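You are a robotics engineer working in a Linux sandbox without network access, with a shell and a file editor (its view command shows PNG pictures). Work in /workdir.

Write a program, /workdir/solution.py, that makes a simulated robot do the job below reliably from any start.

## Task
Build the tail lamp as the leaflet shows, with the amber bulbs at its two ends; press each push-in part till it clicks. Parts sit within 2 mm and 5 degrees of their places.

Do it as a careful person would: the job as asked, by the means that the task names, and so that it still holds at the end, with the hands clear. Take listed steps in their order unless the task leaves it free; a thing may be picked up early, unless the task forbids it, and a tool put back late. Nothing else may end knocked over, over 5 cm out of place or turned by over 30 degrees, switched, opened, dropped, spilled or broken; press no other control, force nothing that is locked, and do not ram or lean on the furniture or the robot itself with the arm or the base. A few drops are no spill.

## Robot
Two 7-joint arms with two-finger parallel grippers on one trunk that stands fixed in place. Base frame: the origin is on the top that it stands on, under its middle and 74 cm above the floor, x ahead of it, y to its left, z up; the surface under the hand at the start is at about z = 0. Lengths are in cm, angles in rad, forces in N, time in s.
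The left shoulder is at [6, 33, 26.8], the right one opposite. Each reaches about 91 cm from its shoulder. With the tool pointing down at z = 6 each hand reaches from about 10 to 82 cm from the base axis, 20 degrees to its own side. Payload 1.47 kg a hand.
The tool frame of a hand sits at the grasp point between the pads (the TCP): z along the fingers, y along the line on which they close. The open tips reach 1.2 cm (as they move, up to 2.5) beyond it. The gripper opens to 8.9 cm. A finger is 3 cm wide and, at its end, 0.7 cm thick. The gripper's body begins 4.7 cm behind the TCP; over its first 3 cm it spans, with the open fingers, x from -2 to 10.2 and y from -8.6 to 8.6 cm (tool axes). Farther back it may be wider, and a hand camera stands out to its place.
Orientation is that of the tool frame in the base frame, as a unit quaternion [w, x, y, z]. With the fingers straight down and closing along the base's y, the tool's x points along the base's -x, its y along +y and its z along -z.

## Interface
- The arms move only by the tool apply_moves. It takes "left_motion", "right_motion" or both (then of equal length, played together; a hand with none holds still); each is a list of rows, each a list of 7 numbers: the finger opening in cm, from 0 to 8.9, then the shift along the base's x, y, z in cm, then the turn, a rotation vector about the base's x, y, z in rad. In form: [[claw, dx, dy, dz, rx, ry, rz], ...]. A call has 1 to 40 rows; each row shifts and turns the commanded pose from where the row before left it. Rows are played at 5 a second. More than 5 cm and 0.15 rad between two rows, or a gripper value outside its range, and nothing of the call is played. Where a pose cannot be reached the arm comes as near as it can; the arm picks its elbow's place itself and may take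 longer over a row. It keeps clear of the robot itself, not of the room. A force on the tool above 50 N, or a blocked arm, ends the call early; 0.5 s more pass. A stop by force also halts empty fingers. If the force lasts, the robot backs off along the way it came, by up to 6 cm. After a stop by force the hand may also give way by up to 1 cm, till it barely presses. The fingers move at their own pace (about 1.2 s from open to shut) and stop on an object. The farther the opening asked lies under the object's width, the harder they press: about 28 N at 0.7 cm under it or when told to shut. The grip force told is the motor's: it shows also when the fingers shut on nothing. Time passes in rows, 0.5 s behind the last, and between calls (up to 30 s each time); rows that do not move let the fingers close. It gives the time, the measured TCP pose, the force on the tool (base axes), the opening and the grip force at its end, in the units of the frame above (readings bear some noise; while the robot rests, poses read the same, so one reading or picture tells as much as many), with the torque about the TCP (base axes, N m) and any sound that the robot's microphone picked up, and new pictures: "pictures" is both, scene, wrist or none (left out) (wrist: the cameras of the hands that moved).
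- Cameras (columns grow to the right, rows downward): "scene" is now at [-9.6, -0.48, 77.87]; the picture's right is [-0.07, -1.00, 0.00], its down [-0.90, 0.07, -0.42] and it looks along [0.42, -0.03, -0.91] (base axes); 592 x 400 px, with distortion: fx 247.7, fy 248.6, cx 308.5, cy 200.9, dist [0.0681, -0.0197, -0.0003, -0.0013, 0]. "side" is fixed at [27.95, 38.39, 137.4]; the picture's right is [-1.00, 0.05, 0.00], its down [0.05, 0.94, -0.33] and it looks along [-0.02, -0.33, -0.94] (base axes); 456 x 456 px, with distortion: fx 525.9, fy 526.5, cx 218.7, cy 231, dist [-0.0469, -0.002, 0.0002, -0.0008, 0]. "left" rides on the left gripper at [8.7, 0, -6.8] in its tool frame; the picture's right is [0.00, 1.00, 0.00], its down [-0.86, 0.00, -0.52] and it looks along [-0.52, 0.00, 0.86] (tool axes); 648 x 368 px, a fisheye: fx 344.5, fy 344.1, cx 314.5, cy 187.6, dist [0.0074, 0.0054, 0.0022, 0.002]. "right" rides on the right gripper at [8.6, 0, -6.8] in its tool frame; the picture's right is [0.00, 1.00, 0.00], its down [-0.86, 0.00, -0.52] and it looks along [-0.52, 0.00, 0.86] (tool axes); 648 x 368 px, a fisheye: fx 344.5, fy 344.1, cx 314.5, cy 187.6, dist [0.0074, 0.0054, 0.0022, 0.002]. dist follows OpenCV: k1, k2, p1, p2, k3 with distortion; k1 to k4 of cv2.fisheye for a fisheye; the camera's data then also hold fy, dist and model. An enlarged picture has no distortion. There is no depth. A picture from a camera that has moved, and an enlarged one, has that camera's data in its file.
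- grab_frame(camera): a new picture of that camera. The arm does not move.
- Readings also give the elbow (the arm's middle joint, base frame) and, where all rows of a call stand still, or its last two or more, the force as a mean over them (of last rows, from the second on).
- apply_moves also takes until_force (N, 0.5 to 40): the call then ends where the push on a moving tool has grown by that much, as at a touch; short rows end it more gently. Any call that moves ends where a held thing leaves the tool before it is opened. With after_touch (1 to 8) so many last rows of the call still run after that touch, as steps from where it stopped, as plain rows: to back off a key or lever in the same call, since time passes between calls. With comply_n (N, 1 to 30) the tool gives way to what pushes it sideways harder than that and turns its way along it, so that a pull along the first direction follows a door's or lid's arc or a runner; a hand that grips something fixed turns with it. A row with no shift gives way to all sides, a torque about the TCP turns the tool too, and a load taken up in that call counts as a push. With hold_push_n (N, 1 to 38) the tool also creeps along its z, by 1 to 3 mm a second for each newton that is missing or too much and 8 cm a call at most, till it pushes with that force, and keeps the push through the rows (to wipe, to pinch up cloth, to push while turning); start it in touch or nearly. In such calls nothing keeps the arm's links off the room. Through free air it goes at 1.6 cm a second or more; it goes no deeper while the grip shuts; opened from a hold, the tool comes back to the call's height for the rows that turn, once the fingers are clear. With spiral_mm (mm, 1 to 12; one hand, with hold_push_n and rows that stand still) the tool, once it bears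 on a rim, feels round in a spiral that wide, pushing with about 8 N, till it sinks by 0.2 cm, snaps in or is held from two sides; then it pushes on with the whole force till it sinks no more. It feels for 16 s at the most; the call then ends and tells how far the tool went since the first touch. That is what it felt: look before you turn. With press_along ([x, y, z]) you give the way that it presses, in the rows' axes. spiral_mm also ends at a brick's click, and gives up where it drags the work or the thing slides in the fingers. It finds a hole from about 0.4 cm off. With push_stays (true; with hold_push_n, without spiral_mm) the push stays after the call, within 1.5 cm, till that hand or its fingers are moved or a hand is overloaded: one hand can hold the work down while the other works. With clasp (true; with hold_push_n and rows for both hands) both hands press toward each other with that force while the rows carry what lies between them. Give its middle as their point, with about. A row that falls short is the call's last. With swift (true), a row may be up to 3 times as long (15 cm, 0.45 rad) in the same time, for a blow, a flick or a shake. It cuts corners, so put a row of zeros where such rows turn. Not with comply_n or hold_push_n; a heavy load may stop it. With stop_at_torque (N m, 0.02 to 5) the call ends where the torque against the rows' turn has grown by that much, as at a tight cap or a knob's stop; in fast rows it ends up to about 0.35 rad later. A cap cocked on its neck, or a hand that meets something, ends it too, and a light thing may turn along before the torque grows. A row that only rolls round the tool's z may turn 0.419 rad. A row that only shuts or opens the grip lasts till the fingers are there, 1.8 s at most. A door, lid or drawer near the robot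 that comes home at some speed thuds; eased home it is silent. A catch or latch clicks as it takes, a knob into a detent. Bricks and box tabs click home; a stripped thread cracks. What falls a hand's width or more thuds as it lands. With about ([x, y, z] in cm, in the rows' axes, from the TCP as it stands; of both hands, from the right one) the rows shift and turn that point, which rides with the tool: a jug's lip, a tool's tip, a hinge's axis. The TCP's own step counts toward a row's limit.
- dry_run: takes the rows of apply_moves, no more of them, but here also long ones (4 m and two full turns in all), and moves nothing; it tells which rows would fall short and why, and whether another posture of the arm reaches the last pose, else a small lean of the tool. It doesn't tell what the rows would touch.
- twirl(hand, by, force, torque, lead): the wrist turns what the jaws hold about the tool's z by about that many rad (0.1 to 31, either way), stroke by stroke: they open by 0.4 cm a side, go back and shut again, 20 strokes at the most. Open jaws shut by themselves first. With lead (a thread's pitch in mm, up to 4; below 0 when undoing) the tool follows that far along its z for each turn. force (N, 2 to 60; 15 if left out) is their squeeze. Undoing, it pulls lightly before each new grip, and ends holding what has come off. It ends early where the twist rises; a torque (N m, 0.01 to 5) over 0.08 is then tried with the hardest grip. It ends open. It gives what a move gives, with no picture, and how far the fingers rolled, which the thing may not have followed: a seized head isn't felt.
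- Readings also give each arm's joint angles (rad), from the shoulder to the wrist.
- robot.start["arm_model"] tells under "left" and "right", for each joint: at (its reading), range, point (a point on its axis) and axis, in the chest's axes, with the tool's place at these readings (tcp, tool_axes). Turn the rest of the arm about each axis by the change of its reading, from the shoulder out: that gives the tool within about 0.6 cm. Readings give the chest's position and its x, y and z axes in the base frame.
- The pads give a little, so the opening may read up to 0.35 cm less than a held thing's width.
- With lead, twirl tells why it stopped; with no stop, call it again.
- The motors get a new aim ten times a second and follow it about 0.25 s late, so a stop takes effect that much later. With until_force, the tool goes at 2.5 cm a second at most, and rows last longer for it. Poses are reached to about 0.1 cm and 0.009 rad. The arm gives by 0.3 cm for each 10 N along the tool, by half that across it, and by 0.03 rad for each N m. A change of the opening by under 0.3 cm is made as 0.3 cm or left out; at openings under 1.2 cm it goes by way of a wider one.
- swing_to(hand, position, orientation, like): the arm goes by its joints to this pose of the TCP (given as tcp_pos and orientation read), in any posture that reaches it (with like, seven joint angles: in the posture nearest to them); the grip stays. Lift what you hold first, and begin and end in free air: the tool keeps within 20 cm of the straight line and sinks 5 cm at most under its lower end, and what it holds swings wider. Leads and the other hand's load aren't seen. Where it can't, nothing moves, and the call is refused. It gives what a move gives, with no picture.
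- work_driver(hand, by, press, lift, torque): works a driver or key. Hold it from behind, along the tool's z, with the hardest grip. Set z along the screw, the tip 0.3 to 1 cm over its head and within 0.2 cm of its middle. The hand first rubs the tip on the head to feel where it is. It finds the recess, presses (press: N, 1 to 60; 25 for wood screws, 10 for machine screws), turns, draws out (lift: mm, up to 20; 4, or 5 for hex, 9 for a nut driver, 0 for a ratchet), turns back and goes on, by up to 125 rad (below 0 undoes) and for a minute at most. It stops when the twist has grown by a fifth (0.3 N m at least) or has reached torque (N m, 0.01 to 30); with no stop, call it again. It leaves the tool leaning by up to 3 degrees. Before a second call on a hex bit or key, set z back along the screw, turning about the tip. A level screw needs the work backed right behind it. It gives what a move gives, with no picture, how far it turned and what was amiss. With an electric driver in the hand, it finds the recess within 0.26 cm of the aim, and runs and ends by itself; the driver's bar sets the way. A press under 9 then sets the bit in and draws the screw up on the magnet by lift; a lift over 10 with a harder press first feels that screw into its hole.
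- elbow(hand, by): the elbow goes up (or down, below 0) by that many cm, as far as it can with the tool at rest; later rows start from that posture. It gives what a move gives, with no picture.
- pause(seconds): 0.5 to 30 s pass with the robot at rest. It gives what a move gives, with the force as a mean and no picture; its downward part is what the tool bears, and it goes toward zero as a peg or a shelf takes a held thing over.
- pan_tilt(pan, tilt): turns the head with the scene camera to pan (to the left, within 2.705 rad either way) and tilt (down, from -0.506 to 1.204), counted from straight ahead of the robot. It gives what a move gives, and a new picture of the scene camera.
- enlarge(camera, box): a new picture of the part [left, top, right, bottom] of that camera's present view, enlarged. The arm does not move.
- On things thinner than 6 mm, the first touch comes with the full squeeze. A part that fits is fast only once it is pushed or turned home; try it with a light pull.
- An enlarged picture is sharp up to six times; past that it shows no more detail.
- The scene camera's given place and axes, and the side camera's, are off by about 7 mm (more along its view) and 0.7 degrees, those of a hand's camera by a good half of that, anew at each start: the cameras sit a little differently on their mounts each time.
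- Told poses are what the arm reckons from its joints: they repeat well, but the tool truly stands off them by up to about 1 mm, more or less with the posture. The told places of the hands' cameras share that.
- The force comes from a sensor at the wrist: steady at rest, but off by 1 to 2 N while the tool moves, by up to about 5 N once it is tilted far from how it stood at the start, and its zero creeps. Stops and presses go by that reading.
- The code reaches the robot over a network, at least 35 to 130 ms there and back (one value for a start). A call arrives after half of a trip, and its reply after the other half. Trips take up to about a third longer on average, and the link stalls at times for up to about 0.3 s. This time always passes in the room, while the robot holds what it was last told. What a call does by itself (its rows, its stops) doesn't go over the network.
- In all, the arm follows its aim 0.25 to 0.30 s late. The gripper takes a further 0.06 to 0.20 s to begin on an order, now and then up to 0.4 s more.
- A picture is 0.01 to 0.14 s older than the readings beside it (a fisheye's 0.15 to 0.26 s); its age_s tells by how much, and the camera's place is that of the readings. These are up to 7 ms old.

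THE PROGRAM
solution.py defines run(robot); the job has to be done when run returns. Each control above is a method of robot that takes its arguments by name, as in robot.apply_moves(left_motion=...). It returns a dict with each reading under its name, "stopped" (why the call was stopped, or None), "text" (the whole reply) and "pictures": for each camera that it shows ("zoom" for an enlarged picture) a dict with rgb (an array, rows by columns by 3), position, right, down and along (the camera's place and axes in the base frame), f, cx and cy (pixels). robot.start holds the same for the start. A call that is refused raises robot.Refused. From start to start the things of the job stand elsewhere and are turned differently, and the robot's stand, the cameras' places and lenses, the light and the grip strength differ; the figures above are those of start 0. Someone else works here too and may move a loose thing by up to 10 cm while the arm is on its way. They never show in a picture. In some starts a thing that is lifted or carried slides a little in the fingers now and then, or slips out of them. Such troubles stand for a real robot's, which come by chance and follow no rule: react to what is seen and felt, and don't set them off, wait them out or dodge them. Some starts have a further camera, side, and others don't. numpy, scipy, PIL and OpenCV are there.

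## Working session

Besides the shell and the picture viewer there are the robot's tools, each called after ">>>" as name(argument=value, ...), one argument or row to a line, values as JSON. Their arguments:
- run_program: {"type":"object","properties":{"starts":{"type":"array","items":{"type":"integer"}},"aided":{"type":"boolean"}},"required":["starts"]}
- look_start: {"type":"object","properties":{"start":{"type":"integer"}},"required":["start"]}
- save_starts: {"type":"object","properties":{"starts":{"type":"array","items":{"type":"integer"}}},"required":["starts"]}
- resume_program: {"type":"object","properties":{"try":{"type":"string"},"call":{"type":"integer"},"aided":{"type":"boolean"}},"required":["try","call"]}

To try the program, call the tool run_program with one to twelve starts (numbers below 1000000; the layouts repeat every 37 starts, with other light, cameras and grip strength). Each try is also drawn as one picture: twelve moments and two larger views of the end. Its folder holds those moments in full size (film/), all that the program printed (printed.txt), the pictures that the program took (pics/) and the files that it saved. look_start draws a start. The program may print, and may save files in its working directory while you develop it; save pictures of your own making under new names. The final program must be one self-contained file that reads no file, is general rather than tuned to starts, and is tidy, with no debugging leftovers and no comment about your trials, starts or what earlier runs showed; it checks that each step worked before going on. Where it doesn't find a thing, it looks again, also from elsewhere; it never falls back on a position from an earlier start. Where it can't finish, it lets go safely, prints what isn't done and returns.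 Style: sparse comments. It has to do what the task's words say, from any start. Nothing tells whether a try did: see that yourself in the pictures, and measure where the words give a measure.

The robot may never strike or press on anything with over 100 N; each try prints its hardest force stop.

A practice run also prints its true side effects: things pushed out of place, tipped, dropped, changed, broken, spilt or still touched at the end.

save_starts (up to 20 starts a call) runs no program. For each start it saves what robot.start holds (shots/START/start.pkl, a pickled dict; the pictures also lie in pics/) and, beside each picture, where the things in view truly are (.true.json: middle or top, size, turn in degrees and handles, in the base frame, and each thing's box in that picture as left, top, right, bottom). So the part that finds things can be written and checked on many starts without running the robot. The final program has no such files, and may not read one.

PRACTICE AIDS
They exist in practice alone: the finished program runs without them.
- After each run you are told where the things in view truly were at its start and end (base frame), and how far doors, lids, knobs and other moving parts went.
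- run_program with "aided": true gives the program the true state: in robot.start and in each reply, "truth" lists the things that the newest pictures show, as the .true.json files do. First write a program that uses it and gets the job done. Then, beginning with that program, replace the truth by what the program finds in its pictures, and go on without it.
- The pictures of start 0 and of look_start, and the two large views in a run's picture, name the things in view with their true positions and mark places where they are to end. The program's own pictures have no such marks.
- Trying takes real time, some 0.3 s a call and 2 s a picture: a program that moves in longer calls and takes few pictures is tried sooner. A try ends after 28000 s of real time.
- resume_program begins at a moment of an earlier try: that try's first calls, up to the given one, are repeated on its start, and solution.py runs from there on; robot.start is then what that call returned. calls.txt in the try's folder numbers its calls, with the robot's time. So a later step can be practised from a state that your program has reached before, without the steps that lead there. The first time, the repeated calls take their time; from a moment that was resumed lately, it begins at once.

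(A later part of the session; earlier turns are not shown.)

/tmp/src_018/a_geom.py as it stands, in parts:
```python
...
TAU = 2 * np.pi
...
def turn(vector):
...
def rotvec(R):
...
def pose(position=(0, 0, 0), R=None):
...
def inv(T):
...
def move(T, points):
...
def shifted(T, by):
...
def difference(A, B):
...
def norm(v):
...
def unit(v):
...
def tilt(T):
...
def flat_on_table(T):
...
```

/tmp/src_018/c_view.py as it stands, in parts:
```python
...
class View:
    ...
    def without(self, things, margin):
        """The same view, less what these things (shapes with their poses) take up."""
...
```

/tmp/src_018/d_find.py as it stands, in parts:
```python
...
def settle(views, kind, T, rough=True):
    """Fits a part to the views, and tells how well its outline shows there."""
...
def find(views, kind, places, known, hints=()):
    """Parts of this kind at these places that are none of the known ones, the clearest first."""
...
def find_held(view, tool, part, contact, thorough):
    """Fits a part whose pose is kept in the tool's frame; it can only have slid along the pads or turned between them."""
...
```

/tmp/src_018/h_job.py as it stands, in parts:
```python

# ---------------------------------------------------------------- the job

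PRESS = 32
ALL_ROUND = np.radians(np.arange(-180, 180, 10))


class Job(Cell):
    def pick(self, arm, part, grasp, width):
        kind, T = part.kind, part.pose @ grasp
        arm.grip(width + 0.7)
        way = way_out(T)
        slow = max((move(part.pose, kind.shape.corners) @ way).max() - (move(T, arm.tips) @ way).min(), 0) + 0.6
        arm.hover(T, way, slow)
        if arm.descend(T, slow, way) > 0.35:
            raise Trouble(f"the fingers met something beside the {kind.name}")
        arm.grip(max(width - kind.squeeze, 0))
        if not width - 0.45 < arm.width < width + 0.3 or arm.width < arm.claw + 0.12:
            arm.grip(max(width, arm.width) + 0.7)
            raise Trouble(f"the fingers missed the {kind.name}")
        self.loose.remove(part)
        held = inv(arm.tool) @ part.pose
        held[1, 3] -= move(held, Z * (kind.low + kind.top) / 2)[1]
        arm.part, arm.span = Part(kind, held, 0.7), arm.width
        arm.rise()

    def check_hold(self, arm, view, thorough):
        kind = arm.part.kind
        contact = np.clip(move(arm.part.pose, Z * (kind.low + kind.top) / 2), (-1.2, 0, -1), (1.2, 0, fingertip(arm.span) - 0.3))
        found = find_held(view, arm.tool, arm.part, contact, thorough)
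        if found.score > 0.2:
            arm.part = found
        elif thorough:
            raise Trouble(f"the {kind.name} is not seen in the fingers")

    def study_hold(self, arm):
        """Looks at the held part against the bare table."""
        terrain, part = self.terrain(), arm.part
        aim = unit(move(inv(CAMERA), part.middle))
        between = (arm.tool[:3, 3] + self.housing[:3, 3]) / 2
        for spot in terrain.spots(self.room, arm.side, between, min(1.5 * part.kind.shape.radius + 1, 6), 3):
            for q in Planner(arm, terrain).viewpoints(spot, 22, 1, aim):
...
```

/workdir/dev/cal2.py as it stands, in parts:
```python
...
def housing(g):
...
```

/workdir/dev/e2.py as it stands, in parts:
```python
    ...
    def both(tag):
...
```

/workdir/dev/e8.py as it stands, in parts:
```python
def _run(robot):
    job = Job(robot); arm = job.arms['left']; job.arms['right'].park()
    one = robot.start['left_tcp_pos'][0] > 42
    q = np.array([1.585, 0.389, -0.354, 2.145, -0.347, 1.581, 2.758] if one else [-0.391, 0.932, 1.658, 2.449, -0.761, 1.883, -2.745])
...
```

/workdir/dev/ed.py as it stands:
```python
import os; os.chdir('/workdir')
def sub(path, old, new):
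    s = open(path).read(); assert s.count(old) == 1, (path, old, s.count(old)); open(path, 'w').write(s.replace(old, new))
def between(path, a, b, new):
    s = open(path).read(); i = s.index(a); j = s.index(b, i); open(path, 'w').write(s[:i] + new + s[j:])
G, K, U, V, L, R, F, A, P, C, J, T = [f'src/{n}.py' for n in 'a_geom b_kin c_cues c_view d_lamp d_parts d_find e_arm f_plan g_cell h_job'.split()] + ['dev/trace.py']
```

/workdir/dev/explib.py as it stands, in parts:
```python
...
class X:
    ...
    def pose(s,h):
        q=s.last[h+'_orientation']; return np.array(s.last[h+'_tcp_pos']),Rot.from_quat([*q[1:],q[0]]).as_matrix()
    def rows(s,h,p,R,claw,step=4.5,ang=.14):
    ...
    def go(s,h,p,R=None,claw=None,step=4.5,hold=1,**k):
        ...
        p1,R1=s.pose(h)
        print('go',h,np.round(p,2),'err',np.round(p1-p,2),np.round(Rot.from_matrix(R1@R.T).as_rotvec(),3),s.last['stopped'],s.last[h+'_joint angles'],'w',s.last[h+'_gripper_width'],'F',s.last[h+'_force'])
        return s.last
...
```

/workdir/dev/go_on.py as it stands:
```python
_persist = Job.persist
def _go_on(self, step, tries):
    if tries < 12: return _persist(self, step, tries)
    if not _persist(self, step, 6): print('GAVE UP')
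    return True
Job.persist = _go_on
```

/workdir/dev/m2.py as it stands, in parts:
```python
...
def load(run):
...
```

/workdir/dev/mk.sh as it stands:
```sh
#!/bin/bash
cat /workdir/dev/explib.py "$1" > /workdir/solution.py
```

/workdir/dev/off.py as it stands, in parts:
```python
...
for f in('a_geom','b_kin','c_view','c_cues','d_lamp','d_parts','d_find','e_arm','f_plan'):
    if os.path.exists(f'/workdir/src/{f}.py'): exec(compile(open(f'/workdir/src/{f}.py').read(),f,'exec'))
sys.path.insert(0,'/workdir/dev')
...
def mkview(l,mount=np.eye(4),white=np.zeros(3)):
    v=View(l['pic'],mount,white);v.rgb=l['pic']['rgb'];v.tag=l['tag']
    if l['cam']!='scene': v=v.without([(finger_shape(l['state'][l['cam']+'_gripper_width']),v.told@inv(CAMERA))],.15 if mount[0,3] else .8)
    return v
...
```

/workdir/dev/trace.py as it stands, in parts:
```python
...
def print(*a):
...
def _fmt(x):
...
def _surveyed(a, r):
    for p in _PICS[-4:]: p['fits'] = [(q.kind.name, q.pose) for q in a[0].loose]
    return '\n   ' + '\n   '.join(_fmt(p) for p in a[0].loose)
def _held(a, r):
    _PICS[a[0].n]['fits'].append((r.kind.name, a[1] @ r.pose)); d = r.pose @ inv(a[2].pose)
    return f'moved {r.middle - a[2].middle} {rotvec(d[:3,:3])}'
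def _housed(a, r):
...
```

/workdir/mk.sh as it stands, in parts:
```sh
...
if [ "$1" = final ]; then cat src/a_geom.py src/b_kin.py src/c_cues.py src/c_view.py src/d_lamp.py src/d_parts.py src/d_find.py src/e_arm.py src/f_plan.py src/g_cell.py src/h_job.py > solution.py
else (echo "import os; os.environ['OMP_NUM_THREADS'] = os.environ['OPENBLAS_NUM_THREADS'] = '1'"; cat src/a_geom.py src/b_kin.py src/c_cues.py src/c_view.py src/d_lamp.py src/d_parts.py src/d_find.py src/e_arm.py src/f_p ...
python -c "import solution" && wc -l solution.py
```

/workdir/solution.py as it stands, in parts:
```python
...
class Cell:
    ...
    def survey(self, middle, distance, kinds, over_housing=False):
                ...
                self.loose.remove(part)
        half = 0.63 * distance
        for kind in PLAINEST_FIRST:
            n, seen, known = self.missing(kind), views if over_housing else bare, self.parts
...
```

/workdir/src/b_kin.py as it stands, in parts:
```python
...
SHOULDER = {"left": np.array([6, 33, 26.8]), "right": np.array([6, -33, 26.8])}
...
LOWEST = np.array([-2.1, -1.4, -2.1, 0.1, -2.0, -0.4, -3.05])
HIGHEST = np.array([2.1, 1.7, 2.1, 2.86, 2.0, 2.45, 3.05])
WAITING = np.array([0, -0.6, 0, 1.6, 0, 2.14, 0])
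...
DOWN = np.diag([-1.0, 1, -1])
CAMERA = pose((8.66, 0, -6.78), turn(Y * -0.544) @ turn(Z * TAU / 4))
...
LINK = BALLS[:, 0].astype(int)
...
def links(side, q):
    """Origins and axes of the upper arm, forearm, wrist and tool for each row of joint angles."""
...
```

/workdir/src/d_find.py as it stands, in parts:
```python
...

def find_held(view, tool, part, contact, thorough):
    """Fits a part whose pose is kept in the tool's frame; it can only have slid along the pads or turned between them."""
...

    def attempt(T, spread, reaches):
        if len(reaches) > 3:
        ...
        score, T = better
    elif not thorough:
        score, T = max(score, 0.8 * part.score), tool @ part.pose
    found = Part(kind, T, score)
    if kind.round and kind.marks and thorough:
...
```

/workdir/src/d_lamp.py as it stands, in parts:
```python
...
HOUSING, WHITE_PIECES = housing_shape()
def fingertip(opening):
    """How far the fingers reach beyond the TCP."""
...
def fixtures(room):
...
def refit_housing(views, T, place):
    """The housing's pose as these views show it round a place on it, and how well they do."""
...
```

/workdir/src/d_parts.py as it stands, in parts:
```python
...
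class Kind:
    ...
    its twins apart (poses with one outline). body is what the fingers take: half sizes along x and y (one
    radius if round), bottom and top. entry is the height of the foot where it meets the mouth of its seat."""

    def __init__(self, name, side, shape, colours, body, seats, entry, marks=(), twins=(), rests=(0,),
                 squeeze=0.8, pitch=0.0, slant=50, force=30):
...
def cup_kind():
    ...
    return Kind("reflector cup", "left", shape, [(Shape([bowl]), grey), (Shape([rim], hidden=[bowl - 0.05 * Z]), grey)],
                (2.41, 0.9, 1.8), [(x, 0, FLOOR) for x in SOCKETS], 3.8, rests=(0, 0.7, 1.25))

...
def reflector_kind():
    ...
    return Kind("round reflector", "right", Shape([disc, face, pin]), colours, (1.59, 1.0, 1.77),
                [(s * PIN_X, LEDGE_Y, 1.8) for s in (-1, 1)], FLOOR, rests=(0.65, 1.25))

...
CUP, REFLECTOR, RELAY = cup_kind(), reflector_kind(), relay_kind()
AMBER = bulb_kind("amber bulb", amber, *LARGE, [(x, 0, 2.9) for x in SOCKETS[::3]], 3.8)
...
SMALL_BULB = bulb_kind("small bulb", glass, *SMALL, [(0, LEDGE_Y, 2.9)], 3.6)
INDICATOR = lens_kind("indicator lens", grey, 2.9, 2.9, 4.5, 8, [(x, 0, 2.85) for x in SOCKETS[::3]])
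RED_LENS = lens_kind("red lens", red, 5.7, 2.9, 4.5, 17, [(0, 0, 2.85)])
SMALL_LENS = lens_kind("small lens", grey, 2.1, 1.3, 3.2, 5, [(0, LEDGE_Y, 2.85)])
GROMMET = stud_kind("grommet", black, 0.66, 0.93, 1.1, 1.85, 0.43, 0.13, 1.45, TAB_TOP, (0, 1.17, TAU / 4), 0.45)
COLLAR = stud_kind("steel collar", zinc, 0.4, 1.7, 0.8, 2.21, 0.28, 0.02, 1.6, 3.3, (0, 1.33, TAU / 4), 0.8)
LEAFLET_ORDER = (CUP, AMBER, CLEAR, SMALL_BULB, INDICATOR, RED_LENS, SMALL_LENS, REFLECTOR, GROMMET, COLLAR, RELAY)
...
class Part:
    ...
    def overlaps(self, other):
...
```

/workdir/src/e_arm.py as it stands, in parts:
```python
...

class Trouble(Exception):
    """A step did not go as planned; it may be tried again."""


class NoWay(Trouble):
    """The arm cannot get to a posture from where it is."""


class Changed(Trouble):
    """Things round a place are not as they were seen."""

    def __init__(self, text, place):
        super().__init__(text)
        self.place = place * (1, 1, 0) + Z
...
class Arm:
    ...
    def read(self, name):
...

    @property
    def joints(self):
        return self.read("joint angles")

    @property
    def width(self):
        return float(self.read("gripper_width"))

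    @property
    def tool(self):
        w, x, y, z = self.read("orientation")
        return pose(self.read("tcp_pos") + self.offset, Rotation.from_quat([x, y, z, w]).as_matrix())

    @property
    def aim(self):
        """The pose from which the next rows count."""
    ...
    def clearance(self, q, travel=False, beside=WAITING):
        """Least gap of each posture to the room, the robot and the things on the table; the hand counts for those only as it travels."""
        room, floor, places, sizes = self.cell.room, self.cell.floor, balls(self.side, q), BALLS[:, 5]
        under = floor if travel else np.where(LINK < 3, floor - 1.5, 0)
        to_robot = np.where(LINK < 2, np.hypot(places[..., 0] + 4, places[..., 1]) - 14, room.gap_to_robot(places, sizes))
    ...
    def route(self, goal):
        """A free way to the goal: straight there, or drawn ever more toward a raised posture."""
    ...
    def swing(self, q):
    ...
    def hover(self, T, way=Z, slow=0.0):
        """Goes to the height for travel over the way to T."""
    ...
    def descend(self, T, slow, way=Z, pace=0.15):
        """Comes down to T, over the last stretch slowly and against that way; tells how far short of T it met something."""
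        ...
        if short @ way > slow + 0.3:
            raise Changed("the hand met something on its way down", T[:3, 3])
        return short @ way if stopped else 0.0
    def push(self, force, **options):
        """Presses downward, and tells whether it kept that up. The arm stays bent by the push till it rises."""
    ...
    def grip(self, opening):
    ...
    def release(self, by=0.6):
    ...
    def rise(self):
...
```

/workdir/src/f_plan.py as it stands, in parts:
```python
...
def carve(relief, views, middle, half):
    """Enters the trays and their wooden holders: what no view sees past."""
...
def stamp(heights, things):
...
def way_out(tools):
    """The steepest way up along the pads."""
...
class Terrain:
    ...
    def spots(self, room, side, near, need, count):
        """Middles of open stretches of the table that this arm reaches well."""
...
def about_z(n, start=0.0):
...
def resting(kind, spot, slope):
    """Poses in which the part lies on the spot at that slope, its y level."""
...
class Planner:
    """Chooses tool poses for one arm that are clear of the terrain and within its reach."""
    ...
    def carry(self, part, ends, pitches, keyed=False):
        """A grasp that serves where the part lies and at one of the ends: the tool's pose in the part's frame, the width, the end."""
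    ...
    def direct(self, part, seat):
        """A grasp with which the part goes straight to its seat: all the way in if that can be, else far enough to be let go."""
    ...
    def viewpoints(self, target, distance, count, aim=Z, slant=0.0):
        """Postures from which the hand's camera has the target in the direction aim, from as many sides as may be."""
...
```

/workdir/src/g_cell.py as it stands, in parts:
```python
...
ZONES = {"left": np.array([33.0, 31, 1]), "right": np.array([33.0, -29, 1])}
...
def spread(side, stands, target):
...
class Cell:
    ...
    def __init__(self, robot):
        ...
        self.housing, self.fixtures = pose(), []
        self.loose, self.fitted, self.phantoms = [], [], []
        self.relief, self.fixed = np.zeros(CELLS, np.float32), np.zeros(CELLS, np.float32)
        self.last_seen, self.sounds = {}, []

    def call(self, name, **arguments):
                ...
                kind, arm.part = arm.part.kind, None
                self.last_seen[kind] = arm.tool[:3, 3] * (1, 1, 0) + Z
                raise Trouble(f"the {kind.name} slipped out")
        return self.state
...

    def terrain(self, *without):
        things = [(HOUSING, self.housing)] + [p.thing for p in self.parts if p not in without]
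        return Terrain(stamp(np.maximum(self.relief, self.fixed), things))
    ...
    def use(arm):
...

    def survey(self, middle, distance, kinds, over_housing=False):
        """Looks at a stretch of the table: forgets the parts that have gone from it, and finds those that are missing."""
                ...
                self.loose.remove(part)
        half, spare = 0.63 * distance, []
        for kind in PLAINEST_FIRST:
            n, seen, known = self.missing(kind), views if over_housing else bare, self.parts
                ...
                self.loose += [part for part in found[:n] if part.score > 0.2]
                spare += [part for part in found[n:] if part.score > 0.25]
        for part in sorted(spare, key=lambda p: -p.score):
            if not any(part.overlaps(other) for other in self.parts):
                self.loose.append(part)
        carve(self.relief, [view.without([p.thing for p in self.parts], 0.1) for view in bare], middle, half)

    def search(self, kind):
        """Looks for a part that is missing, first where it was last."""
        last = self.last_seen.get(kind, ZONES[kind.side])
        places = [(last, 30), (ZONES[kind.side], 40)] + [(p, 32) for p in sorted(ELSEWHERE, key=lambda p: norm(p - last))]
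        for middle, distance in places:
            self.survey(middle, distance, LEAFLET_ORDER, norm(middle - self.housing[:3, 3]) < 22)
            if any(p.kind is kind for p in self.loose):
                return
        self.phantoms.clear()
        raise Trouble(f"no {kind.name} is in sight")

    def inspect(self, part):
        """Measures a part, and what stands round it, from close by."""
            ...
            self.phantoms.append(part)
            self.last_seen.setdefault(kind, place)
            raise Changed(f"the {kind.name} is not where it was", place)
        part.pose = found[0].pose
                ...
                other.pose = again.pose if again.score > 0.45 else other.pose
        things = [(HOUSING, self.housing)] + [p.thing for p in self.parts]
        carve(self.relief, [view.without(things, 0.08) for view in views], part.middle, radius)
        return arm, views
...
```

```bash
cd /workdir && python - <<'E'
exec(open('dev/ed.py').read())
between(A,'class Trouble(','REST = ','''class Trouble(Exception):
    """A step did not go as planned; it may be tried again. Round the place, if one is given, things are not as they were seen."""

    def __init__(self, text, place=None):
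        super().__init__(text)
        self.place = None if place is None else place * (1, 1, 0) + Z


class NoWay(Trouble):
    """The arm cannot get to a posture from where it is."""


''')
sub(A,'raise Changed(','raise Trouble(')
sub(C,'''            self.last_seen.setdefault(kind, place)
            raise Changed(''','''            raise Trouble(''')
sub(C,'self.loose, self.fitted, self.phantoms = [], [], []','self.loose, self.fitted, self.phantoms, self.doubtful = [], [], [], []')
sub(C,'self.last_seen, self.sounds = {}, []','self.dropped, self.sounds = {}, []')
sub(C,'self.last_seen[kind] = arm.tool','self.dropped[kind] = arm.tool')
sub(C,'[p.thing for p in self.parts if p not in without]','[p.thing for p in self.parts + self.doubtful if p not in without]')
sub(C,'def survey(self, middle, distance, kinds, over_housing=False):','def survey(self, middle, distance, kinds=LEAFLET_ORDER, over_housing=False):')
sub(C,'''        half, spare = 0.63 * distance, []
''','''        half = 0.63 * distance
''')
sub(C,'''                spare += [part for part in found[n:] if part.score > 0.25]
        for part in sorted(spare, key=lambda p: -p.score):
            if not any(part.overlaps(other) for other in self.parts):
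                self.loose.append(part)
''','''                self.doubtful += [part for part in found[n:] if part.score > 0.22 and not over_housing]
        self.doubtful = [part for part in self.doubtful if not any(part.overlaps(other) for other in self.parts)]
''')
between(C,'    def search(','    def inspect(','''    def search(self, kind):
        """Looks for a part that is missing, first where it was dropped or belongs."""
        first, wanted = self.dropped.pop(kind, ZONES[kind.side]), self.missing(kind)
        places = [(first, 30), (ZONES[kind.side], 40)] + [(p, 32) for p in sorted(ELSEWHERE, key=lambda p: norm(p - first))]
        for middle, distance in places:
            self.survey(middle, distance, over_housing=norm(middle - self.housing[:3, 3]) < 26)
            if self.missing(kind) < max(wanted, 1):
                return
        self.phantoms.clear()
        raise Trouble(f"a {kind.name} is not in sight")

''')
sub(C,'''        things = [(HOUSING, self.housing)] + [p.thing for p in self.parts]
        carve(''','''        self.doubtful = [p for p in self.doubtful if norm(p.middle - place) > radius + p.kind.shape.radius
                         or not p.overlaps(part) and settle(views, p.kind, p.pose, False).score > 0.4]
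        things = [(HOUSING, self.housing)] + [p.thing for p in self.parts]
        carve(''')
open(J,'w').write('''

# ---------------------------------------------------------------- the job

ALL_ROUND = np.radians(np.arange(-180, 180, 10))


class Job(Cell):
    def choose(self, arm, terrain, planning):
        """The arm to use and its plan. The other arm is asked only if this one has no plan, or has had trouble."""
        plans = []
        for hand in (arm, arm.other):
            plan = planning(Planner(hand, terrain))
            if plan:
                plans.append((plan[0], hand, plan[1:]))
                if not arm.shunned:
                    break
        return min(plans, key=lambda p: p[0], default=(0, arm, None))[1:]

    def pick(self, arm, part, grasp, width):
        kind, T = part.kind, part.pose @ grasp
        self.use(arm).rise()
        arm.grip(width + 0.7)
        way = way_out(T)
        slow = max((move(part.pose, kind.shape.corners) @ way).max() - (move(T, arm.tips) @ way).min(), 0) + 0.6
        arm.hover(T, way, slow)
        if arm.descend(T, slow, way) > 0.35:
            raise Trouble(f"the fingers met something beside the {kind.name}", part.middle)
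        arm.grip(max(width - kind.squeeze, 0))
        if not width - 0.45 < arm.width < width + 0.3 or arm.width < arm.claw + 0.12:
            arm.grip(max(width, arm.width) + 0.7)
            raise Trouble(f"the fingers missed the {kind.name}", part.middle)
        self.loose.remove(part)
        held = inv(arm.tool) @ part.pose
        held[1, 3] -= move(held, Z * (kind.low + kind.top) / 2)[1]
        arm.part, arm.span = Part(kind, held, 0.7), arm.width
        arm.rise()

    def study_hold(self, arm):
        """Measures how the part sits in the fingers, against the bare table."""
        terrain, part = self.terrain(), arm.part
        aim, radius = unit(move(inv(CAMERA), part.middle)), part.kind.shape.radius
        between = (arm.tool[:3, 3] + self.housing[:3, 3]) / 2
        for spot in terrain.spots(self.room, arm.side, between, min(1.5 * radius + 1, 6), 4):
            stands = Planner(arm, terrain).viewpoints(spot, 22, 1, aim)
            if stands:
                arm.swing(stands[0])
                break
        self.call("pause", seconds=0.5)
        found = find_held(self.picture(arm, move(arm.tool, part.middle), radius + 1), arm, True)
        if found.score < 0.2:
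            raise Trouble(f"the {part.kind.name} is not seen in the fingers")
        arm.part = found

    def set_down(self, arm, T):
        arm.hover(T)
        arm.descend(shifted(T, -0.6 * Z), 1.6)
        self.loose.append(arm.release(1.0))
        arm.rise()

    def stagings(self, arm, terrain, kind, slopes):
        """Ways in which a part may lie on open stretches of the table, with its top toward the arm first."""
        near = (ZONES[arm.side] + move(self.housing, Z)) / 2
        for slope in slopes:
            for spot in terrain.spots(self.room, arm.side, near, kind.shape.radius + 2.5, 4):
                ends = resting(kind, spot, slope)
                toward = ends[:, :3, 2] @ unit((SHOULDER[arm.side] - spot) * (1, 1, 0))
                yield from np.array_split(ends[np.argsort(-toward)], 3 if slope else 1)

    def put_aside(self, arm):
        """Lays the held part on the bare table, as nearly as it rests by itself."""
        part, terrain = arm.part, self.terrain()
        yaw = np.arctan2(part.pose[1, 0], part.pose[1, 1])
        level = pose(R=turn(Z * (yaw if part.kind.round else np.round(yaw * 4 / TAU) * TAU / 4)))
        planner = Planner(arm, terrain)
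        for raised in (0, 0.5):
            for ends in self.stagings(arm, terrain, part.kind, part.kind.rests + (0, 0.5, 1.0, 1.5, 2.2, np.pi)):
                tools = pose(Z * raised) @ ends @ level @ inv(part.pose)
                plan = planner.place(tools, arm.span)
                if plan:
                    self.set_down(arm, tools[plan[1]])
                    return
        raise Trouble(f"there is no room to put the {part.kind.name} down")

    def restage(self, arm, part, seat=None):
        """Moves a part to where it can be taken for its seat, or at least stands it up further; tells whether there is a way."""
        kind = part.kind
        slopes = [s for s in kind.rests if s < tilt(part.pose) + 0.35] or kind.rests[:1]

        def staging(planner):
            plans = []
            for ends in self.stagings(planner.arm, planner.terrain, kind, slopes):
                plan = planner.carry(part, ends, ALL_ROUND)
                if len(plans) > 3 or plan and plans and tilt(plan[3]) > tilt(plans[0][3]) + 0.1:
                    break
                if plan and (seat is None or planner.direct(Part(kind, plan[3]), self.housing @ seat)):
                    return plan
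                plans += [plan] if plan else []
            return plans[0] if plans else None

        arm, plan = self.choose(arm, self.terrain(part), staging)
        if plan:
            grasp, width, end = plan
            self.pick(arm, part, grasp, width)
            self.set_down(arm, end @ grasp)
        return bool(plan)

    def make_room(self, part):
        """Moves away the neighbour that keeps the fingers from a part."""
        def apart(other):
            return norm(other.middle - part.middle) - other.kind.shape.radius - part.kind.shape.radius

        for other in sorted((p for p in self.loose if p is not part and apart(p) < 5), key=apart)[:3]:
            if self.restage(self.inspect(other)[0], other):
                return
        raise Trouble(f"the fingers find no way to the {part.kind.name}")

    def line_up(self, arm, seat, twist):
        """Brings the held part over its seat, by what the camera shows of both.

        Gives the tool's pose with the part home, and whether the fingers have room to go that far."""
        kind = arm.part.kind
        ends = seat @ about_z(2 if kind.marks else 24, twist)
        for attempt in range(6):
            planner = Planner(arm, self.terrain())
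            for short in np.array([0, 0.3, 0.55]) * kind.depth:
                tools = pose(Z * short) @ self.housing @ ends @ inv(arm.part.pose)
                plan = planner.place(tools, arm.span)
                if plan:
                    break
            else:
                raise Trouble(f"the {kind.name} cannot be fitted as it is held")
            k = plan[1]
            arm.hover(tools[k])
            self.call("pause", seconds=0.5)
            view = self.picture(arm, (move(self.housing, seat[:3, 3]) + move(arm.tool, arm.part.middle)) / 2, kind.shape.radius + 6)
            if attempt < 2 and find_held(view, arm, False) is not arm.part:
                self.study_hold(arm)
                continue
            covered = [(kind.shape, arm.tool @ arm.part.pose)] + [p.thing for p in self.parts]
            seen, score = refit_housing([view.without(covered, 0.1)], self.housing, seat[:3, 3])
            if score < 0.25:
                self.refind_housing(arm)
                continue
            self.housing, T = flat_on_table(seen), seen @ ends[k] @ inv(arm.part.pose)
            error = difference(tools[k], shifted(T, Z * short))
            if norm(error[:3]) < 0.4 and norm(error[3:]) < 0.06:
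                return T, not short
        raise Trouble(f"the {kind.name} does not line up with its seat")

    def insert(self, arm, seat):
        """Sets the held part into its seat and lets go; tells whether it has clicked."""
        kind, heard = arm.part.kind, len(self.sounds)
        for twist in (0, 0.12, -0.12) if kind.round and kind.marks else (0, 0):
            T, roomy = self.line_up(arm, seat, twist)
            inside = T[2, 3] + 0.5 * kind.depth + 0.16
            if not arm.descend(shifted(T, -0.55 * Z), max(kind.depth, 0 if kind.round else 1.8) + 1.05, pace=0.1):
                continue
            if arm.tool[2, 3] > inside:
                arm.push(8, spiral_mm=3)
            if arm.tool[2, 3] < inside:
                firm = roomy and T[2, 2] < -0.97 and kind not in (CUP, GROMMET, COLLAR)
                arm.push(kind.force if firm else 5, comply_n=2)
                arm.release()
                self.loose.append(Part(kind, self.housing @ seat))
                arm.rise()
                return kind not in (CUP, COLLAR) and self.sounds[heard:][-1:] == ["snap"]
            self.study_hold(arm)
        raise Trouble(f"the {kind.name} does not find its seat")

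    def press(self, arm, kind, seat):
        """Presses a part with the shut fingers; tells whether it is home."""
        top, asides = move(self.housing @ seat, Z * kind.height), (0, 0.4, -0.4, 0.8, -0.8)
        tools = np.concatenate([pose(top) @ about_z(24) @ pose(R=DOWN) @ pose((x, 0, 0.15 - fingertip(0))) for x in asides])
        for _ in range(3):
            extra = 0.6 * np.repeat(np.square(asides), 24) + 0.1 * norm(tools[:, :3, 0] - arm.tool[:3, 0])
            arm, plan = self.choose(arm, self.terrain(), lambda planner: planner.place(pose(0.35 * Z) @ tools, 0, extra))
            if not plan:
                raise Trouble(f"the fingers find no way to press the {kind.name}")
            T = tools[plan[0]]
            self.use(arm).rise()
            arm.grip(0)
            arm.hover(T)
            touched = arm.descend(shifted(T, -0.5 * Z), kind.depth + 1.6)
            pressed = touched and arm.tool[2, 3] < T[2, 3] + 0.6 * min(kind.depth, 1) + 0.1 and arm.push(kind.force + 2, comply_n=2)
            over = arm.tool[2, 3] - T[2, 3]
            arm.rise()
            if pressed or not touched:
                return abs(over) < 0.3
            arm.shunned.append(T)
        return False

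    def sits(self, part, seat, views):
        """Whether the part is in its seat, if not yet home."""
        if norm(part.pose[:3, 3] - move(self.housing, seat[:3, 3])) > 1.5:
            return False
        seen, score = refit_housing([view.without([part.thing], 0.1) for view in views], self.housing, seat[:3, 3])
        off = inv((seen if score > 0.15 else self.housing) @ seat) @ part.pose
        return norm(off[:2, 3]) < 0.3 and off[2, 3] < 0.6 * part.kind.depth and tilt(off) < 0.17

    def work_on(self, kind, seat):
        """One round of work toward filling a seat; tells whether it is filled."""
        if kind in self.dropped or not any(p.kind is kind for p in self.loose):
            self.search(kind)
        place = move(self.housing, seat[:3, 3])
        part = min((p for p in self.loose if p.kind is kind), key=lambda p: (norm(p.middle - place) > 4, p.tries, -p.score))
        part.tries += 1
        arm, views = self.inspect(part)
        if self.sits(part, seat, views):
            part.pose = self.housing @ seat
            home = kind is CUP or self.press(arm, kind, seat)
        else:
            arm, plan = self.choose(arm, self.terrain(part), lambda planner: planner.direct(part, self.housing @ seat))
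            if not plan:
                if not self.restage(arm, part, seat):
                    self.make_room(part)
                return False
            self.pick(arm, part, *plan[:2])
            self.study_hold(arm)
            home = self.insert(arm, seat) or kind is not CUP and self.press(arm, kind, seat)
            part = self.loose[-1]
        if home:
            self.loose.remove(part)
        return home

    def free_hands(self):
        for arm in self.arms.values():
            try:
                arm.rise()
                if arm.part:
                    self.put_aside(arm)
            except Trouble as trouble:
                print(f"Putting a part down: {trouble}.")
                if arm.part:
                    for _ in range(8):
                        if arm.descend(shifted(arm.aim, -3 * Z), 3):
                            break
                    self.loose.append(arm.release())
                arm.rise()

    def recover(self, trouble):
        """Notes the pose that gave trouble, empties the hands and looks again at what has changed."""
        for arm in self.arms.values():
            arm.shunned, arm.goal = arm.shunned + [arm.goal] * (arm.goal is not None), None
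        for _ in range(2):
            try:
                self.free_hands()
                if trouble.place is not None:
                    self.survey(trouble.place, 30)
                return
            except Trouble as further:
                print(f"Recovering: {further}.")

    def persist(self, step, tries):
        for _ in range(tries):
            try:
                if step() is not False:
                    return True
            except Trouble as trouble:
                print(f"Trying again: {trouble}.")
                self.recover(trouble)
        return False

    def build(self):
        """Does the job, and returns what is left of it."""
        todo = [(kind, seat) for kind in LEAFLET_ORDER for seat in kind.seats]
        if not self.persist(self.get_bearings, 3):
            return todo
        for side in ("right", "left"):
            self.persist(lambda: self.survey(ZONES[side], 40, [k for k in LEAFLET_ORDER if k.side == side]), 2)
        while todo and self.persist(lambda: bool(self.work_on(*todo[0])), 12):
            self.fitted.append(Part(*todo.pop(0)))
            for arm in self.arms.values():
                arm.shunned, arm.goal = [], None
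        return todo


def run(robot):
    job = Job(robot)
    left = job.build()
    for arm in job.arms.values():
        job.persist(arm.park, 2)
    print("Not fitted: " + ", ".join(kind.name for kind, _ in left) + "." if left else "The tail lamp is built.")
''')
between(F,'def find_held(','    def attempt(','''def find_held(view, arm, thorough):
    """Fits the part that an arm holds; it can only have slid along the pads or turned between them.

    Unless thorough, the part is kept as it is where the view does not speak against that."""
    tool, part, kind = arm.tool, arm.part, arm.part.kind
    about = tool @ pose(np.clip(move(part.pose, Z * (kind.low + kind.top) / 2), (-1.2, 0, -1), (1.2, 0, fingertip(arm.span) - 0.3)))

''')
sub(F,'''    elif not thorough:
        score, T = max(score, 0.8 * part.score), tool @ part.pose
''','''    elif not thorough:
        return part
''')
sub(T,'''    _PICS[a[0].n]['fits'].append((r.kind.name, a[1] @ r.pose)); d = r.pose @ inv(a[2].pose)
    return f'moved {r.middle - a[2].middle} {rotvec(d[:3,:3])}\'''','''    _PICS[a[0].n]['fits'].append((r.kind.name, a[1].tool @ r.pose)); d = r.pose @ inv(a[1].part.pose)
    return f'moved {r.middle - a[1].part.middle} {rotvec(d[:3,:3])}\'''')
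sub(T,"""'\\n   '.join(_fmt(p) for p in a[0].loose)""","""'\\n   '.join(_fmt(p) for p in a[0].loose) + '\\n   doubtful ' + ' '.join(_fmt(p) for p in a[0].doubtful)""")
E
sed -i 's/    def choose(self, arm, terrain, planning):/    @staticmethod\n    def choose(arm, terrain, planning):/' src/h_job.py; ./mk.sh dev dev/go_on.py
```

```text
1936 solution.py
```

```bash
cd /workdir && python - <<'E'
exec(open('dev/ed.py').read())
sub(J,'''        terrain, part = self.terrain(), arm.part
        aim, radius''','''        arm.rise()
        terrain, part = self.terrain(), arm.part
        aim, radius''')
sub(C,'''raise Trouble(f"the {kind.name} slipped out")''','''raise Trouble(f"the {kind.name} slipped out", self.dropped[kind])''')
sub(C,'''        for middle, distance in places:
            self.survey(middle, distance, over_housing=norm(middle - self.housing[:3, 3]) < 26)
            if self.missing(kind) < max(wanted, 1):
                return
        self.phantoms.clear()
        raise Trouble(f"a {kind.name} is not in sight")
''','''        while self.missing(kind) >= max(wanted, 1):
            if not places:
                self.phantoms.clear()
                raise Trouble(f"a {kind.name} is not in sight")
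            middle, distance = places.pop(0)
            self.survey(middle, distance, over_housing=norm(middle - self.housing[:3, 3]) < 26)
''')
E
./mk.sh dev dev/go_on.py; cat > dev/fake.py <<'E'
# offline planning bench: a Job with a kinematic stand-in for the robot
import sys,pickle,glob,time,os,re
os.environ['OMP_NUM_THREADS']='1'
for f in 'a_geom b_kin c_cues c_view d_lamp d_parts d_find e_arm f_plan g_cell h_job'.split(): exec(compile(open(f'/workdir/src/{f}.py').read(),f,'exec'))
np.set_printoptions(precision=2,suppress=True,linewidth=190)
class Fake:
    class Refused(Exception): pass
    def __init__(s):
        s.start={}
        for side in SHOULDER: s.put(side,WAITING); s.start[side+'_gripper_width']=8.9
    def put(s,side,q):
        o,a=links(side,q); x,y,z,w=Rotation.from_matrix(a[0,3]).as_quat()
        s.start.update({side+'_joint angles':list(q),side+'_tcp_pos':o[0,3],side+'_orientation':[w,x,y,z]})
def bench(H=pose((33,0,0),turn(Z*1.57)),right=-56):
    r=Fake(); j=Job(r); j.housing=H; j.room.right=right; j.room.back=72; j.room.left=58; j.room.leaflet=pose((56,3,0)); j.room.half=21.5
    j.fixtures=fixtures(j.room); stamp(j.fixed,j.fixtures); return r,j
def lying(kind,x,y,slope,k=0,z=0): return Part(kind,resting(kind,np.array([x,y,z],float),slope)[k])
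def tl(T): return np.degrees(np.arccos(np.clip(-T[2,2],-1,1)))
E
cat > /tmp/t1.py <<'E'
exec(open('/workdir/dev/fake.py').read())
r,j=bench(right=-66); j.room.back=80; j.room.leaflet=pose((62,3,0)); j.loose=[Part(RED_LENS,pose((33,0,2.85)))]
G={'left':[],'right':[]}; n=0
for f in glob.glob('/workdir/runs/018*/swings.pkl'):
    for side,q0,g,q1,o in pickle.load(open(f,'rb')):
        g=np.array(g); n+=1; a=j.arms[side]; a.claw=3
        if ((g>LOWEST)&(g<HIGHEST)).all() and a.clearance(g[None],True)[0]>-0.5: G[side].append(g)
print(n,[len(v) for v in G.values()])
rng=np.random.default_rng(0); from collections import Counter; c=Counter(); t=time.time()
for side in G:
    a=j.arms[side]
    for _ in range(300):
        p,q=[G[side][k] for k in rng.integers(len(G[side]),size=2)]
        if _%10==0: q=np.r_[WAITING[:6],np.clip(p[6],-2.5,2.5)]
        if _%10==1: p=np.r_[WAITING[:6],rng.uniform(-2.5,2.5)]
        r.put(side,p)
        try: c[len(a.route(q))]+=1
        except NoWay: c['no']+=1; print(side,p,q,links(side,np.array([p,q]))[0][:,3].ravel().round(0))
    r.put(side,WAITING)
print(c,time.time()-t)
E
python /tmp/t1.py
```

```text
1937 solution.py
2215 [1208, 650]
left [ 1.08  0.89 -1.98  2.66  0.89  1.63 -0.02] [-0.05  0.03  0.99  2.25 -0.03  0.88 -1.66] [26. 45. 12. 33. -3. 15.]
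Counter({1: 527, 3: 40, 2: 31, 'no': 1, 4: 1}) 2.704782009124756
```

```bash
cd /workdir && cat > /tmp/t2.py <<'E'
exec(open('/workdir/dev/fake.py').read())
r,j=bench()
j.fitted=[Part(k,s) for k in LEAFLET_ORDER[:8] for s in k.seats]
def trial(part,seat):
    j.loose=[part]; t=time.time(); txt=''
    arms=j.arms_for(part.middle,part.kind.side); terr=j.terrain(part)
    txt+='views '+' '.join('%.2f'%spread(a.side,Planner(a,terr).viewpoints(part.middle,20.5,3),part.middle) for a in arms)
    for a in arms:
        p=Planner(a,terr).direct(part,j.housing@seat); txt+=f' | {a.side[0]} direct '+('-' if not p else '%.1f t%.0f'%(p[0],tl(part.pose@p[1])))
        if p: continue
        got=[]
        j.pick=lambda arm,part,g,w: got.append((arm.side[0],round(tl(part.pose@g)))); j.set_down=lambda arm,T: got.append((T[:3,3].round(0),round(tl(T))))
        if a is arms[1]: j.restage(arms[0],part,seat); txt+=f' restage {got}'
    print(part.kind.name,part.middle.round(1),'t%.0f'%np.degrees(tilt(part.pose)),txt,'%.1fs'%(time.time()-t),flush=True)
for x,y in ((14.7,37.4),(15,29),(18,33),(22,40)):
    for s in (0,1.17,np.pi): trial(lying(GROMMET,x,y,s),GROMMET.seats[0])
for x,y in ((17,-37),(22.6,-48.2)): trial(lying(REFLECTOR,x,y,.65),REFLECTOR.seats[0]); trial(lying(REFLECTOR,x,y,np.pi),REFLECTOR.seats[0])
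j.fitted=[Part(k,s) for k in LEAFLET_ORDER[:10] for s in k.seats]
for x,y in ((17,-37),(30,-30)):
    for k in (0,2,4):
        p=lying(RELAY,x,y,TAU/4,k); p.pose=p.pose@pose(R=turn(Z*k*.37)); trial(p,RELAY.seats[0])
j.fitted=[Part(k,s) for k in LEAFLET_ORDER[:1] for s in k.seats]
for kind in (AMBER,SMALL_BULB):
  for x,y in ((17,37),(30,30)):
    for s in (0,.5,TAU/4): trial(lying(kind,x,y,s,1),kind.seats[0])
E
python /tmp/t2.py
```

```text
grommet [14.7 37.4  0.9] t0 views 0.61 0.21 | l direct 4.2 t40 | r direct - restage [('l', 40), (array([34., 22.,  4.]), 40)] 4.9s
grommet [14.7 37.4  1. ] t67 views 0.61 0.21 | l direct 3.6 t57 | r direct - restage [('l', 57), (array([35., 22.,  3.]), 10)] 2.4s
grommet [14.7 37.4  0.9] t180 views 0.61 0.21 | l direct - | r direct - restage [] 14.7s
grommet [15.  29.   0.9] t0 views 0.63 0.66 | l direct 4.2 t40 | r direct 4.6 t40 2.8s
grommet [15. 29.  1.] t67 views 0.63 0.66 | l direct 3.6 t57 | r direct 3.8 t57 0.8s
grommet [15.  29.   0.9] t180 views 0.63 0.66 | l direct - | r direct - restage [] 15.2s
grommet [18.  33.   0.9] t0 views 0.63 0.46 | l direct 3.9 t40 | r direct 4.1 t30 4.2s
grommet [18. 33.  1.] t67 views 0.63 0.46 | l direct 3.2 t57 | r direct 4.0 t17 1.0s
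grommet [18.  33.   0.9] t180 views 0.63 0.46 | l direct - | r direct - restage [] 18.5s
grommet [22.  40.   0.9] t0 views 0.63 0.63 | l direct 3.4 t20 | r direct 2.5 t10 2.9s
grommet [22. 40.  1.] t67 views 0.63 0.63 | l direct 3.1 t57 | r direct - restage [('l', 57), (array([34., 21.,  3.]), 10)] 1.8s
grommet [22.  40.   0.9] t180 views 0.63 0.63 | l direct - | r direct - restage [] 17.2s
round reflector [ 17. -37.   1.] t37 views 0.61 0.51 | r direct - | l direct - restage [('r', 57), (array([ 33., -23.,   3.]), 57)] 5.3s
round reflector [ 17. -37.   1.] t180 views 0.61 0.51 | r direct - | l direct - restage [] 22.4s
round reflector [ 22.6 -48.2   1. ] t37 views 0.61 0.00 | r direct - | l direct - restage [('r', 29), (array([ 33., -22.,   4.]), 27)] 8.3s
round reflector [ 22.6 -48.2   1. ] t180 views 0.61 0.00 | r direct - | l direct - restage [] 21.6s
relay [ 17.  -37.    1.5] t90 views 0.61 0.42 | r direct - | l direct - restage [('r', 50), (array([ 34., -25.,   3.]), 50)] 4.2s
relay [ 17.  -37.    1.5] t90 views 0.61 0.42 | r direct - | l direct 2.1 t52 1.0s
relay [ 17.  -37.    1.5] t90 views 0.61 0.42 | r direct - | l direct - restage [('r', 42), (array([ 40., -23.,   4.]), 40)] 3.1s
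relay [ 30.  -30.    1.5] t90 views 0.63 0.61 | r direct - | l direct - restage [('r', 40), (array([ 34., -25.,   3.]), 40)] 5.0s
relay [ 30.  -30.    1.5] t90 views 0.63 0.61 | r direct 2.5 t61 | l direct 1.5 t50 0.5s
relay [ 30.  -30.    1.5] t90 views 0.63 0.61 | r direct 2.2 t52 | l direct 1.7 t42 0.5s
amber bulb [17.  37.   1.9] t0 views 0.63 0.42 | l direct - | r direct - restage [('l', 40), (array([34., 22.,  3.]), 40)] 4.4s
amber bulb [17. 37.  2.] t29 views 0.63 0.42 | l direct 1.8 t39 | r direct - restage [('l', 39), (array([33., 22.,  4.]), 10)] 5.7s
amber bulb [17. 37.  1.] t90 views 0.63 0.51 | l direct - | r direct - restage [('l', 60), (array([34., 21.,  4.]), 30)] 1.6s
amber bulb [30.  30.   1.9] t0 views 0.63 0.61 | l direct 1.4 t10 | r direct 1.1 t0 1.4s
amber bulb [30. 30.  2.] t29 views 0.63 0.61 | l direct 1.2 t29 | r direct - restage [('l', 19), (array([33., 22.,  4.]), 10)] 5.1s
amber bulb [30. 30.  1.] t90 views 0.63 0.61 | l direct - | r direct - restage [('l', 60), (array([34., 21.,  4.]), 30)] 0.9s
small bulb [17.  37.   1.2] t0 views 0.63 0.51 | l direct - | r direct - restage [('l', 40), (array([34., 22.,  3.]), 40)] 4.7s
small bulb [17.  37.   1.3] t29 views 0.63 0.51 | l direct 1.7 t39 | r direct - restage [('l', 39), (array([33., 22.,  3.]), 10)] 2.8s
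small bulb [17.  37.   0.6] t90 views 0.63 0.51 | l direct - | r direct - restage [('l', 60), (array([35., 21.,  3.]), 30)] 1.0s
small bulb [30.  30.   1.2] t0 views 0.63 0.61 | l direct 1.3 t10 | r direct 1.0 t0 0.7s
small bulb [30.  30.   1.3] t29 views 0.63 0.61 | l direct 1.2 t29 | r direct - restage [('l', 19), (array([34., 22.,  3.]), 10)] 2.9s
small bulb [30.  30.   0.6] t90 views 0.63 0.61 | l direct - | r direct - restage [('l', 60), (array([35., 21.,  3.]), 30)] 0.9s
```

```bash
cd /workdir && python - <<'E'
import glob,json,collections,re
D=collections.defaultdict(list)
for s in range(20):
    seen={}
    for f in glob.glob(f'shots/{s}/pics/*.true.json'):
        for t in json.load(open(f))['things']: seen[(t['name'],tuple(t['centre']))]=t
    for t in seen.values(): D[t['name']].append((round(t.get('tilt',0)),s))
for k,v in D.items(): print(k,len(v),' '.join(f'{a}' for a,s in sorted(v) if a>14))
D=collections.defaultdict(dict)
for f in sorted(glob.glob('runs/01[5-8]*/log.txt')):
    s=f.split('start')[1].split('/')[0]; txt=open(f).read(); txt=txt[:txt.find('> work_on')]
    for k in ('grommet','round reflector','relay'):
        m=set(re.findall(r'\n   <%s \[([^\]]*)\] t(\d+)'%k,txt))
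        if m: D[k][s]=sorted(int(x[1]) for x in m)
for k,v in D.items(): print(k,v)
E
grep -h -o '<[a-z ]* \[[^]]*\] t1[0-9][0-9]' runs/018*/log.txt | grep -v 'find_held' | head -0; python - <<'E'
exec(open('/workdir/dev/off.py').read())
for f in sorted(glob.glob('/tmp/found_*.pkl')):
    print(f[11:-4],[(n[:7],round(np.degrees(tilt(T)))) for n,T in pickle.load(open(f,'rb')) if n in('grommet','round reflector','relay')],end='; ')
E
```

```text
tail lamp housing 20 
reflector cup 80 19 19 22 22 22 22 22 23 24 25 25 25 25 26 26 26 26 26 27 28 28 28 28 29
steel collar 40 43 43 75 76 76 76 76 76
amber bulb 40 90 90 90 90 90 90 90 90
clear bulb 40 90 90
small plate bulb 20 90
red lens 20 16
indicator lens 40 
small plate lens 20 18 18 90 90 90 90
grommet {'12': [11, 69], '10': [47, 167], '16': [13, 179], '4': [1, 9], '9': [13, 14], '0': [3, 6], '1': [3, 177], '3': [3, 11], '7': [3, 7]}
round reflector {'12': [2, 55], '10': [3, 36], '16': [3, 4], '4': [4, 5], '9': [4, 54], '0': [2, 53], '1': [4, 34], '3': [4, 4], '7': [3, 56]}
relay {'12': [1], '10': [93], '16': [0], '4': [0], '9': [1], '0': [1], '1': [92], '3': [88], '7': [0]}
0l [('grommet', 67), ('grommet', 83)]; 0r [('relay', 1), ('round r', 3), ('round r', 53)]; 10l [('grommet', 179), ('grommet', 135)]; 10r [('relay', 92), ('round r', 36), ('round r', 4)]; 11l [('grommet', 4), ('grommet', 140)]; 11r [('relay', 0), ('round r', 3), ('round r', 2)]; 13l [('grommet', 19), ('grommet', 80)]; 13r [('relay', 0), ('round r', 4), ('round r', 3)]; 16l [('grommet', 176), ('grommet', 63)]; 16r [('relay', 1), ('round r', 5), ('round r', 6)]; 17l [('grommet', 134), ('grommet', 133)]; 17r [('relay', 1), ('round r', 2), ('round r', 52)]; 1l [('grommet', 179), ('grommet', 157)]; 1r [('relay', 89), ('round r', 36), ('round r', 4)]; 2l [('grommet',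 67), ('grommet', 66)]; 2r [('relay', 90), ('round r', 53), ('round r', 3)]; 3l [('grommet', 139), ('grommet', 62)]; 3r [('relay', 87), ('round r', 4), ('round r', 4)]; 4l [('grommet', 144), ('grommet', 159)]; 4r [('relay', 1), ('round r', 6), ('round r', 6)]; 7l [('grommet', 4), ('grommet', 21)]; 7r [('relay', 1), ('round r', 57), ('round r', 5)]; 8l [('grommet', 57), ('grommet', 139)]; 8r [('relay', 1), ('round r', 36), ('round r', 2)]; 9l [('grommet', 26), ('grommet', 113)]; 9r [('relay', 1), ('round r', 55), ('round r', 5)]; 
```

```bash
cd /workdir && python - <<'E'
exec(open('dev/ed.py').read())
sub(R,'(0, 1.17, TAU / 4), 0.45)','(0, 1.17, 1.75), 0.45)')
sub(R,'(0, 1.33, TAU / 4), 0.8)','(0, 1.33, 1.85), 0.8)')
sub(R,'rests=(0, 0.7, 1.25))','rests=(0, 0.7, 1.25, 1.7))')
sub(R,'rests=(0.65, 1.25))','rests=(0.65, 1.25, 1.7))')
sub(R,'''radius if round), bottom and top. entry is the height of the foot where it meets the mouth of its seat."""''',
'''radius if round), bottom and top. entry is the height of the foot where it meets the mouth of its seat.
    rests are the slopes at which it may be put down. pitch is the best lean of the fingers to its axis,
    slant the greatest (in degrees) with which it is fitted, and force what it takes to click."""''')
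between(C,'''    @property
    def floor(''','    def terrain(','''    @property
    def floor(self):
        """The height over which the hands may travel."""
        return 0.7 + max([6.0] + [p.top for p in self.parts])

    def skyline(self, places, sizes):
        """The height of what stands under balls of these sizes."""
        heights = np.full(places.shape[:-1], 4.3)
        for part in self.parts:
            if part.top > 4:
                near = norm((places - part.middle)[..., :2]) < sizes + part.kind.shape.radius
                heights = np.maximum(heights, near * (part.top + 0.3))
        return heights

''')
sub(R,'''    @property
    def thing(self):''','''    @property
    def top(self):
        return (self.kind.shape.corners @ self.pose[2, :3]).max() + self.pose[2, 3]

    @property
    def thing(self):''')
sub(A,'''floor if travel else np.where(LINK < 3, floor - 1.5, 0)''','''floor if travel else self.cell.skyline(places, sizes) * (LINK < 3)''')
sub(J,'''        slopes = [s for s in kind.rests if s < tilt(part.pose) + 0.35] or kind.rests[:1]
''','''        slopes = [s for s in (*kind.rests, np.pi) if s < tilt(part.pose) + 0.35] or kind.rests[:1]
''')
E
cat > /tmp/t3.py <<'E'
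exec(open('/tmp/t2.py').read().split('for x,y in')[0])
for x,y in ((14.7,37.4),(18,33),(22,40),(34,22)):
    for s in (TAU/4,np.pi): trial(lying(GROMMET,x,y,s),GROMMET.seats[0])
for k in (COLLAR,REFLECTOR,CUP,SMALL_LENS,INDICATOR,RED_LENS):
    j.fitted=[Part(q,s) for q in LEAFLET_ORDER[:LEAFLET_ORDER.index(k)] for s in q.seats]
    for s in (k.rests[1],np.pi): trial(lying(k,33,24*(1 if k.side=='left' else -1),s),k.seats[0])
p=lying(RED_LENS,33,-24,0); p.pose=p.pose@pose((0,2.25,2.9),turn(X*TAU/4)); trial(p,RED_LENS.seats[0])
p=lying(SMALL_LENS,33,-24,0); p.pose=p.pose@pose((0,1.6,1.3),turn(X*TAU/4)); trial(p,SMALL_LENS.seats[0])
E
python /tmp/t3.py
```

```text
grommet [14.7 37.4  1.1] t90 views 0.61 0.21 | l direct 4.8 t60 | r direct - restage [('l', 61), (array([36., 22.,  3.]), 30)] 2.6s
grommet [14.7 37.4  0.9] t180 views 0.61 0.21 | l direct - | r direct - restage [] 22.7s
grommet [18.  33.   1.1] t90 views 0.63 0.46 | l direct 4.7 t60 | r direct - restage [('l', 60), (array([35., 22.,  3.]), 30)] 2.0s
grommet [18.  33.   0.9] t180 views 0.63 0.46 | l direct - | r direct - restage [('l', 60), (array([35., 22.,  3.]), 20)] 6.8s
grommet [22.  40.   1.1] t90 views 0.63 0.63 | l direct 4.8 t60 | r direct - restage [('l', 60), (array([35., 22.,  3.]), 30)] 1.7s
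grommet [22.  40.   0.9] t180 views 0.63 0.63 | l direct - | r direct - restage [('l', 60), (array([34., 21.,  3.]), 20)] 7.4s
grommet [34.  22.   1.1] t90 views 0.63 0.71 | l direct - | r direct - restage [('l', 30), (array([35., 23.,  3.]), 60)] 1.7s
grommet [34.  22.   0.9] t180 views 0.63 0.71 | l direct - | r direct - restage [('l', 60), (array([35., 22.,  3.]), 20)] 8.9s
steel collar [33.  24.   0.6] t76 views 0.71 0.71 | l direct 3.5 t56 | r direct - restage [('l', 56), (array([34., 20.,  4.]), 20)] 2.7s
steel collar [33.  24.   1.1] t180 views 0.71 0.71 | l direct - | r direct - restage [('l', 0), (array([33., 22.,  3.]), 0)] 8.2s
round reflector [ 33.  -24.    1.5] t72 views 0.71 0.71 | r direct 3.1 t62 | l direct 3.6 t32 0.5s
round reflector [ 33. -24.   1.] t180 views 0.71 0.71 | r direct - | l direct - restage [('r', 50), (array([ 34., -23.,   3.]), 33)] 12.5s
reflector cup [33.  24.   1.7] t40 views 0.71 0.71 | l direct 1.5 t40 | r direct 1.7 t30 0.3s
reflector cup [33.  24.   0.9] t180 views 0.71 0.71 | l direct - | r direct - restage [('l', 20), (array([34., 25.,  3.]), 63)] 11.2s
small lens [ 33.  -24.    2.1] t90 views 0.63 0.71 | r direct - | l direct - restage [('r', 60), (array([ 34., -23.,   3.]), 30)] 1.1s
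small lens [ 33.  -24.    1.6] t180 views 0.71 0.71 | r direct - | l direct - restage [('r', 60), (array([ 34., -24.,   3.]), 30)] 5.4s
indicator lens [ 33.  -24.    2.9] t90 views 0.63 0.71 | r direct 1.7 t60 | l direct - restage [('r', 60), (array([ 34., -24.,   4.]), 30)] 1.1s
indicator lens [ 33.  -24.    2.2] t180 views 0.63 0.71 | r direct - | l direct - restage [('r', 50), (array([ 33., -26.,   5.]), 40)] 3.1s
red lens [ 33.  -24.    5.7] t90 views 0.63 0.71 | r direct 1.8 t70 | l direct - restage [('r', 60), (array([ 34., -26.,   5.]), 30)] 0.8s
red lens [ 33.  -24.    2.2] t180 views 0.63 0.71 | r direct - | l direct - restage [('r', 20), (array([ 32., -25.,   7.]), 70)] 1.6s
red lens [ 33.  -24.    2.9] t90 views 0.63 0.71 | r direct - | l direct - restage [] 4.5s
small lens [ 33.  -24.    1.3] t90 views 0.71 0.71 | r direct 2.3 t60 | l direct - restage [('r', 60), (array([ 34., -24.,   3.]), 30)] 1.2s
```

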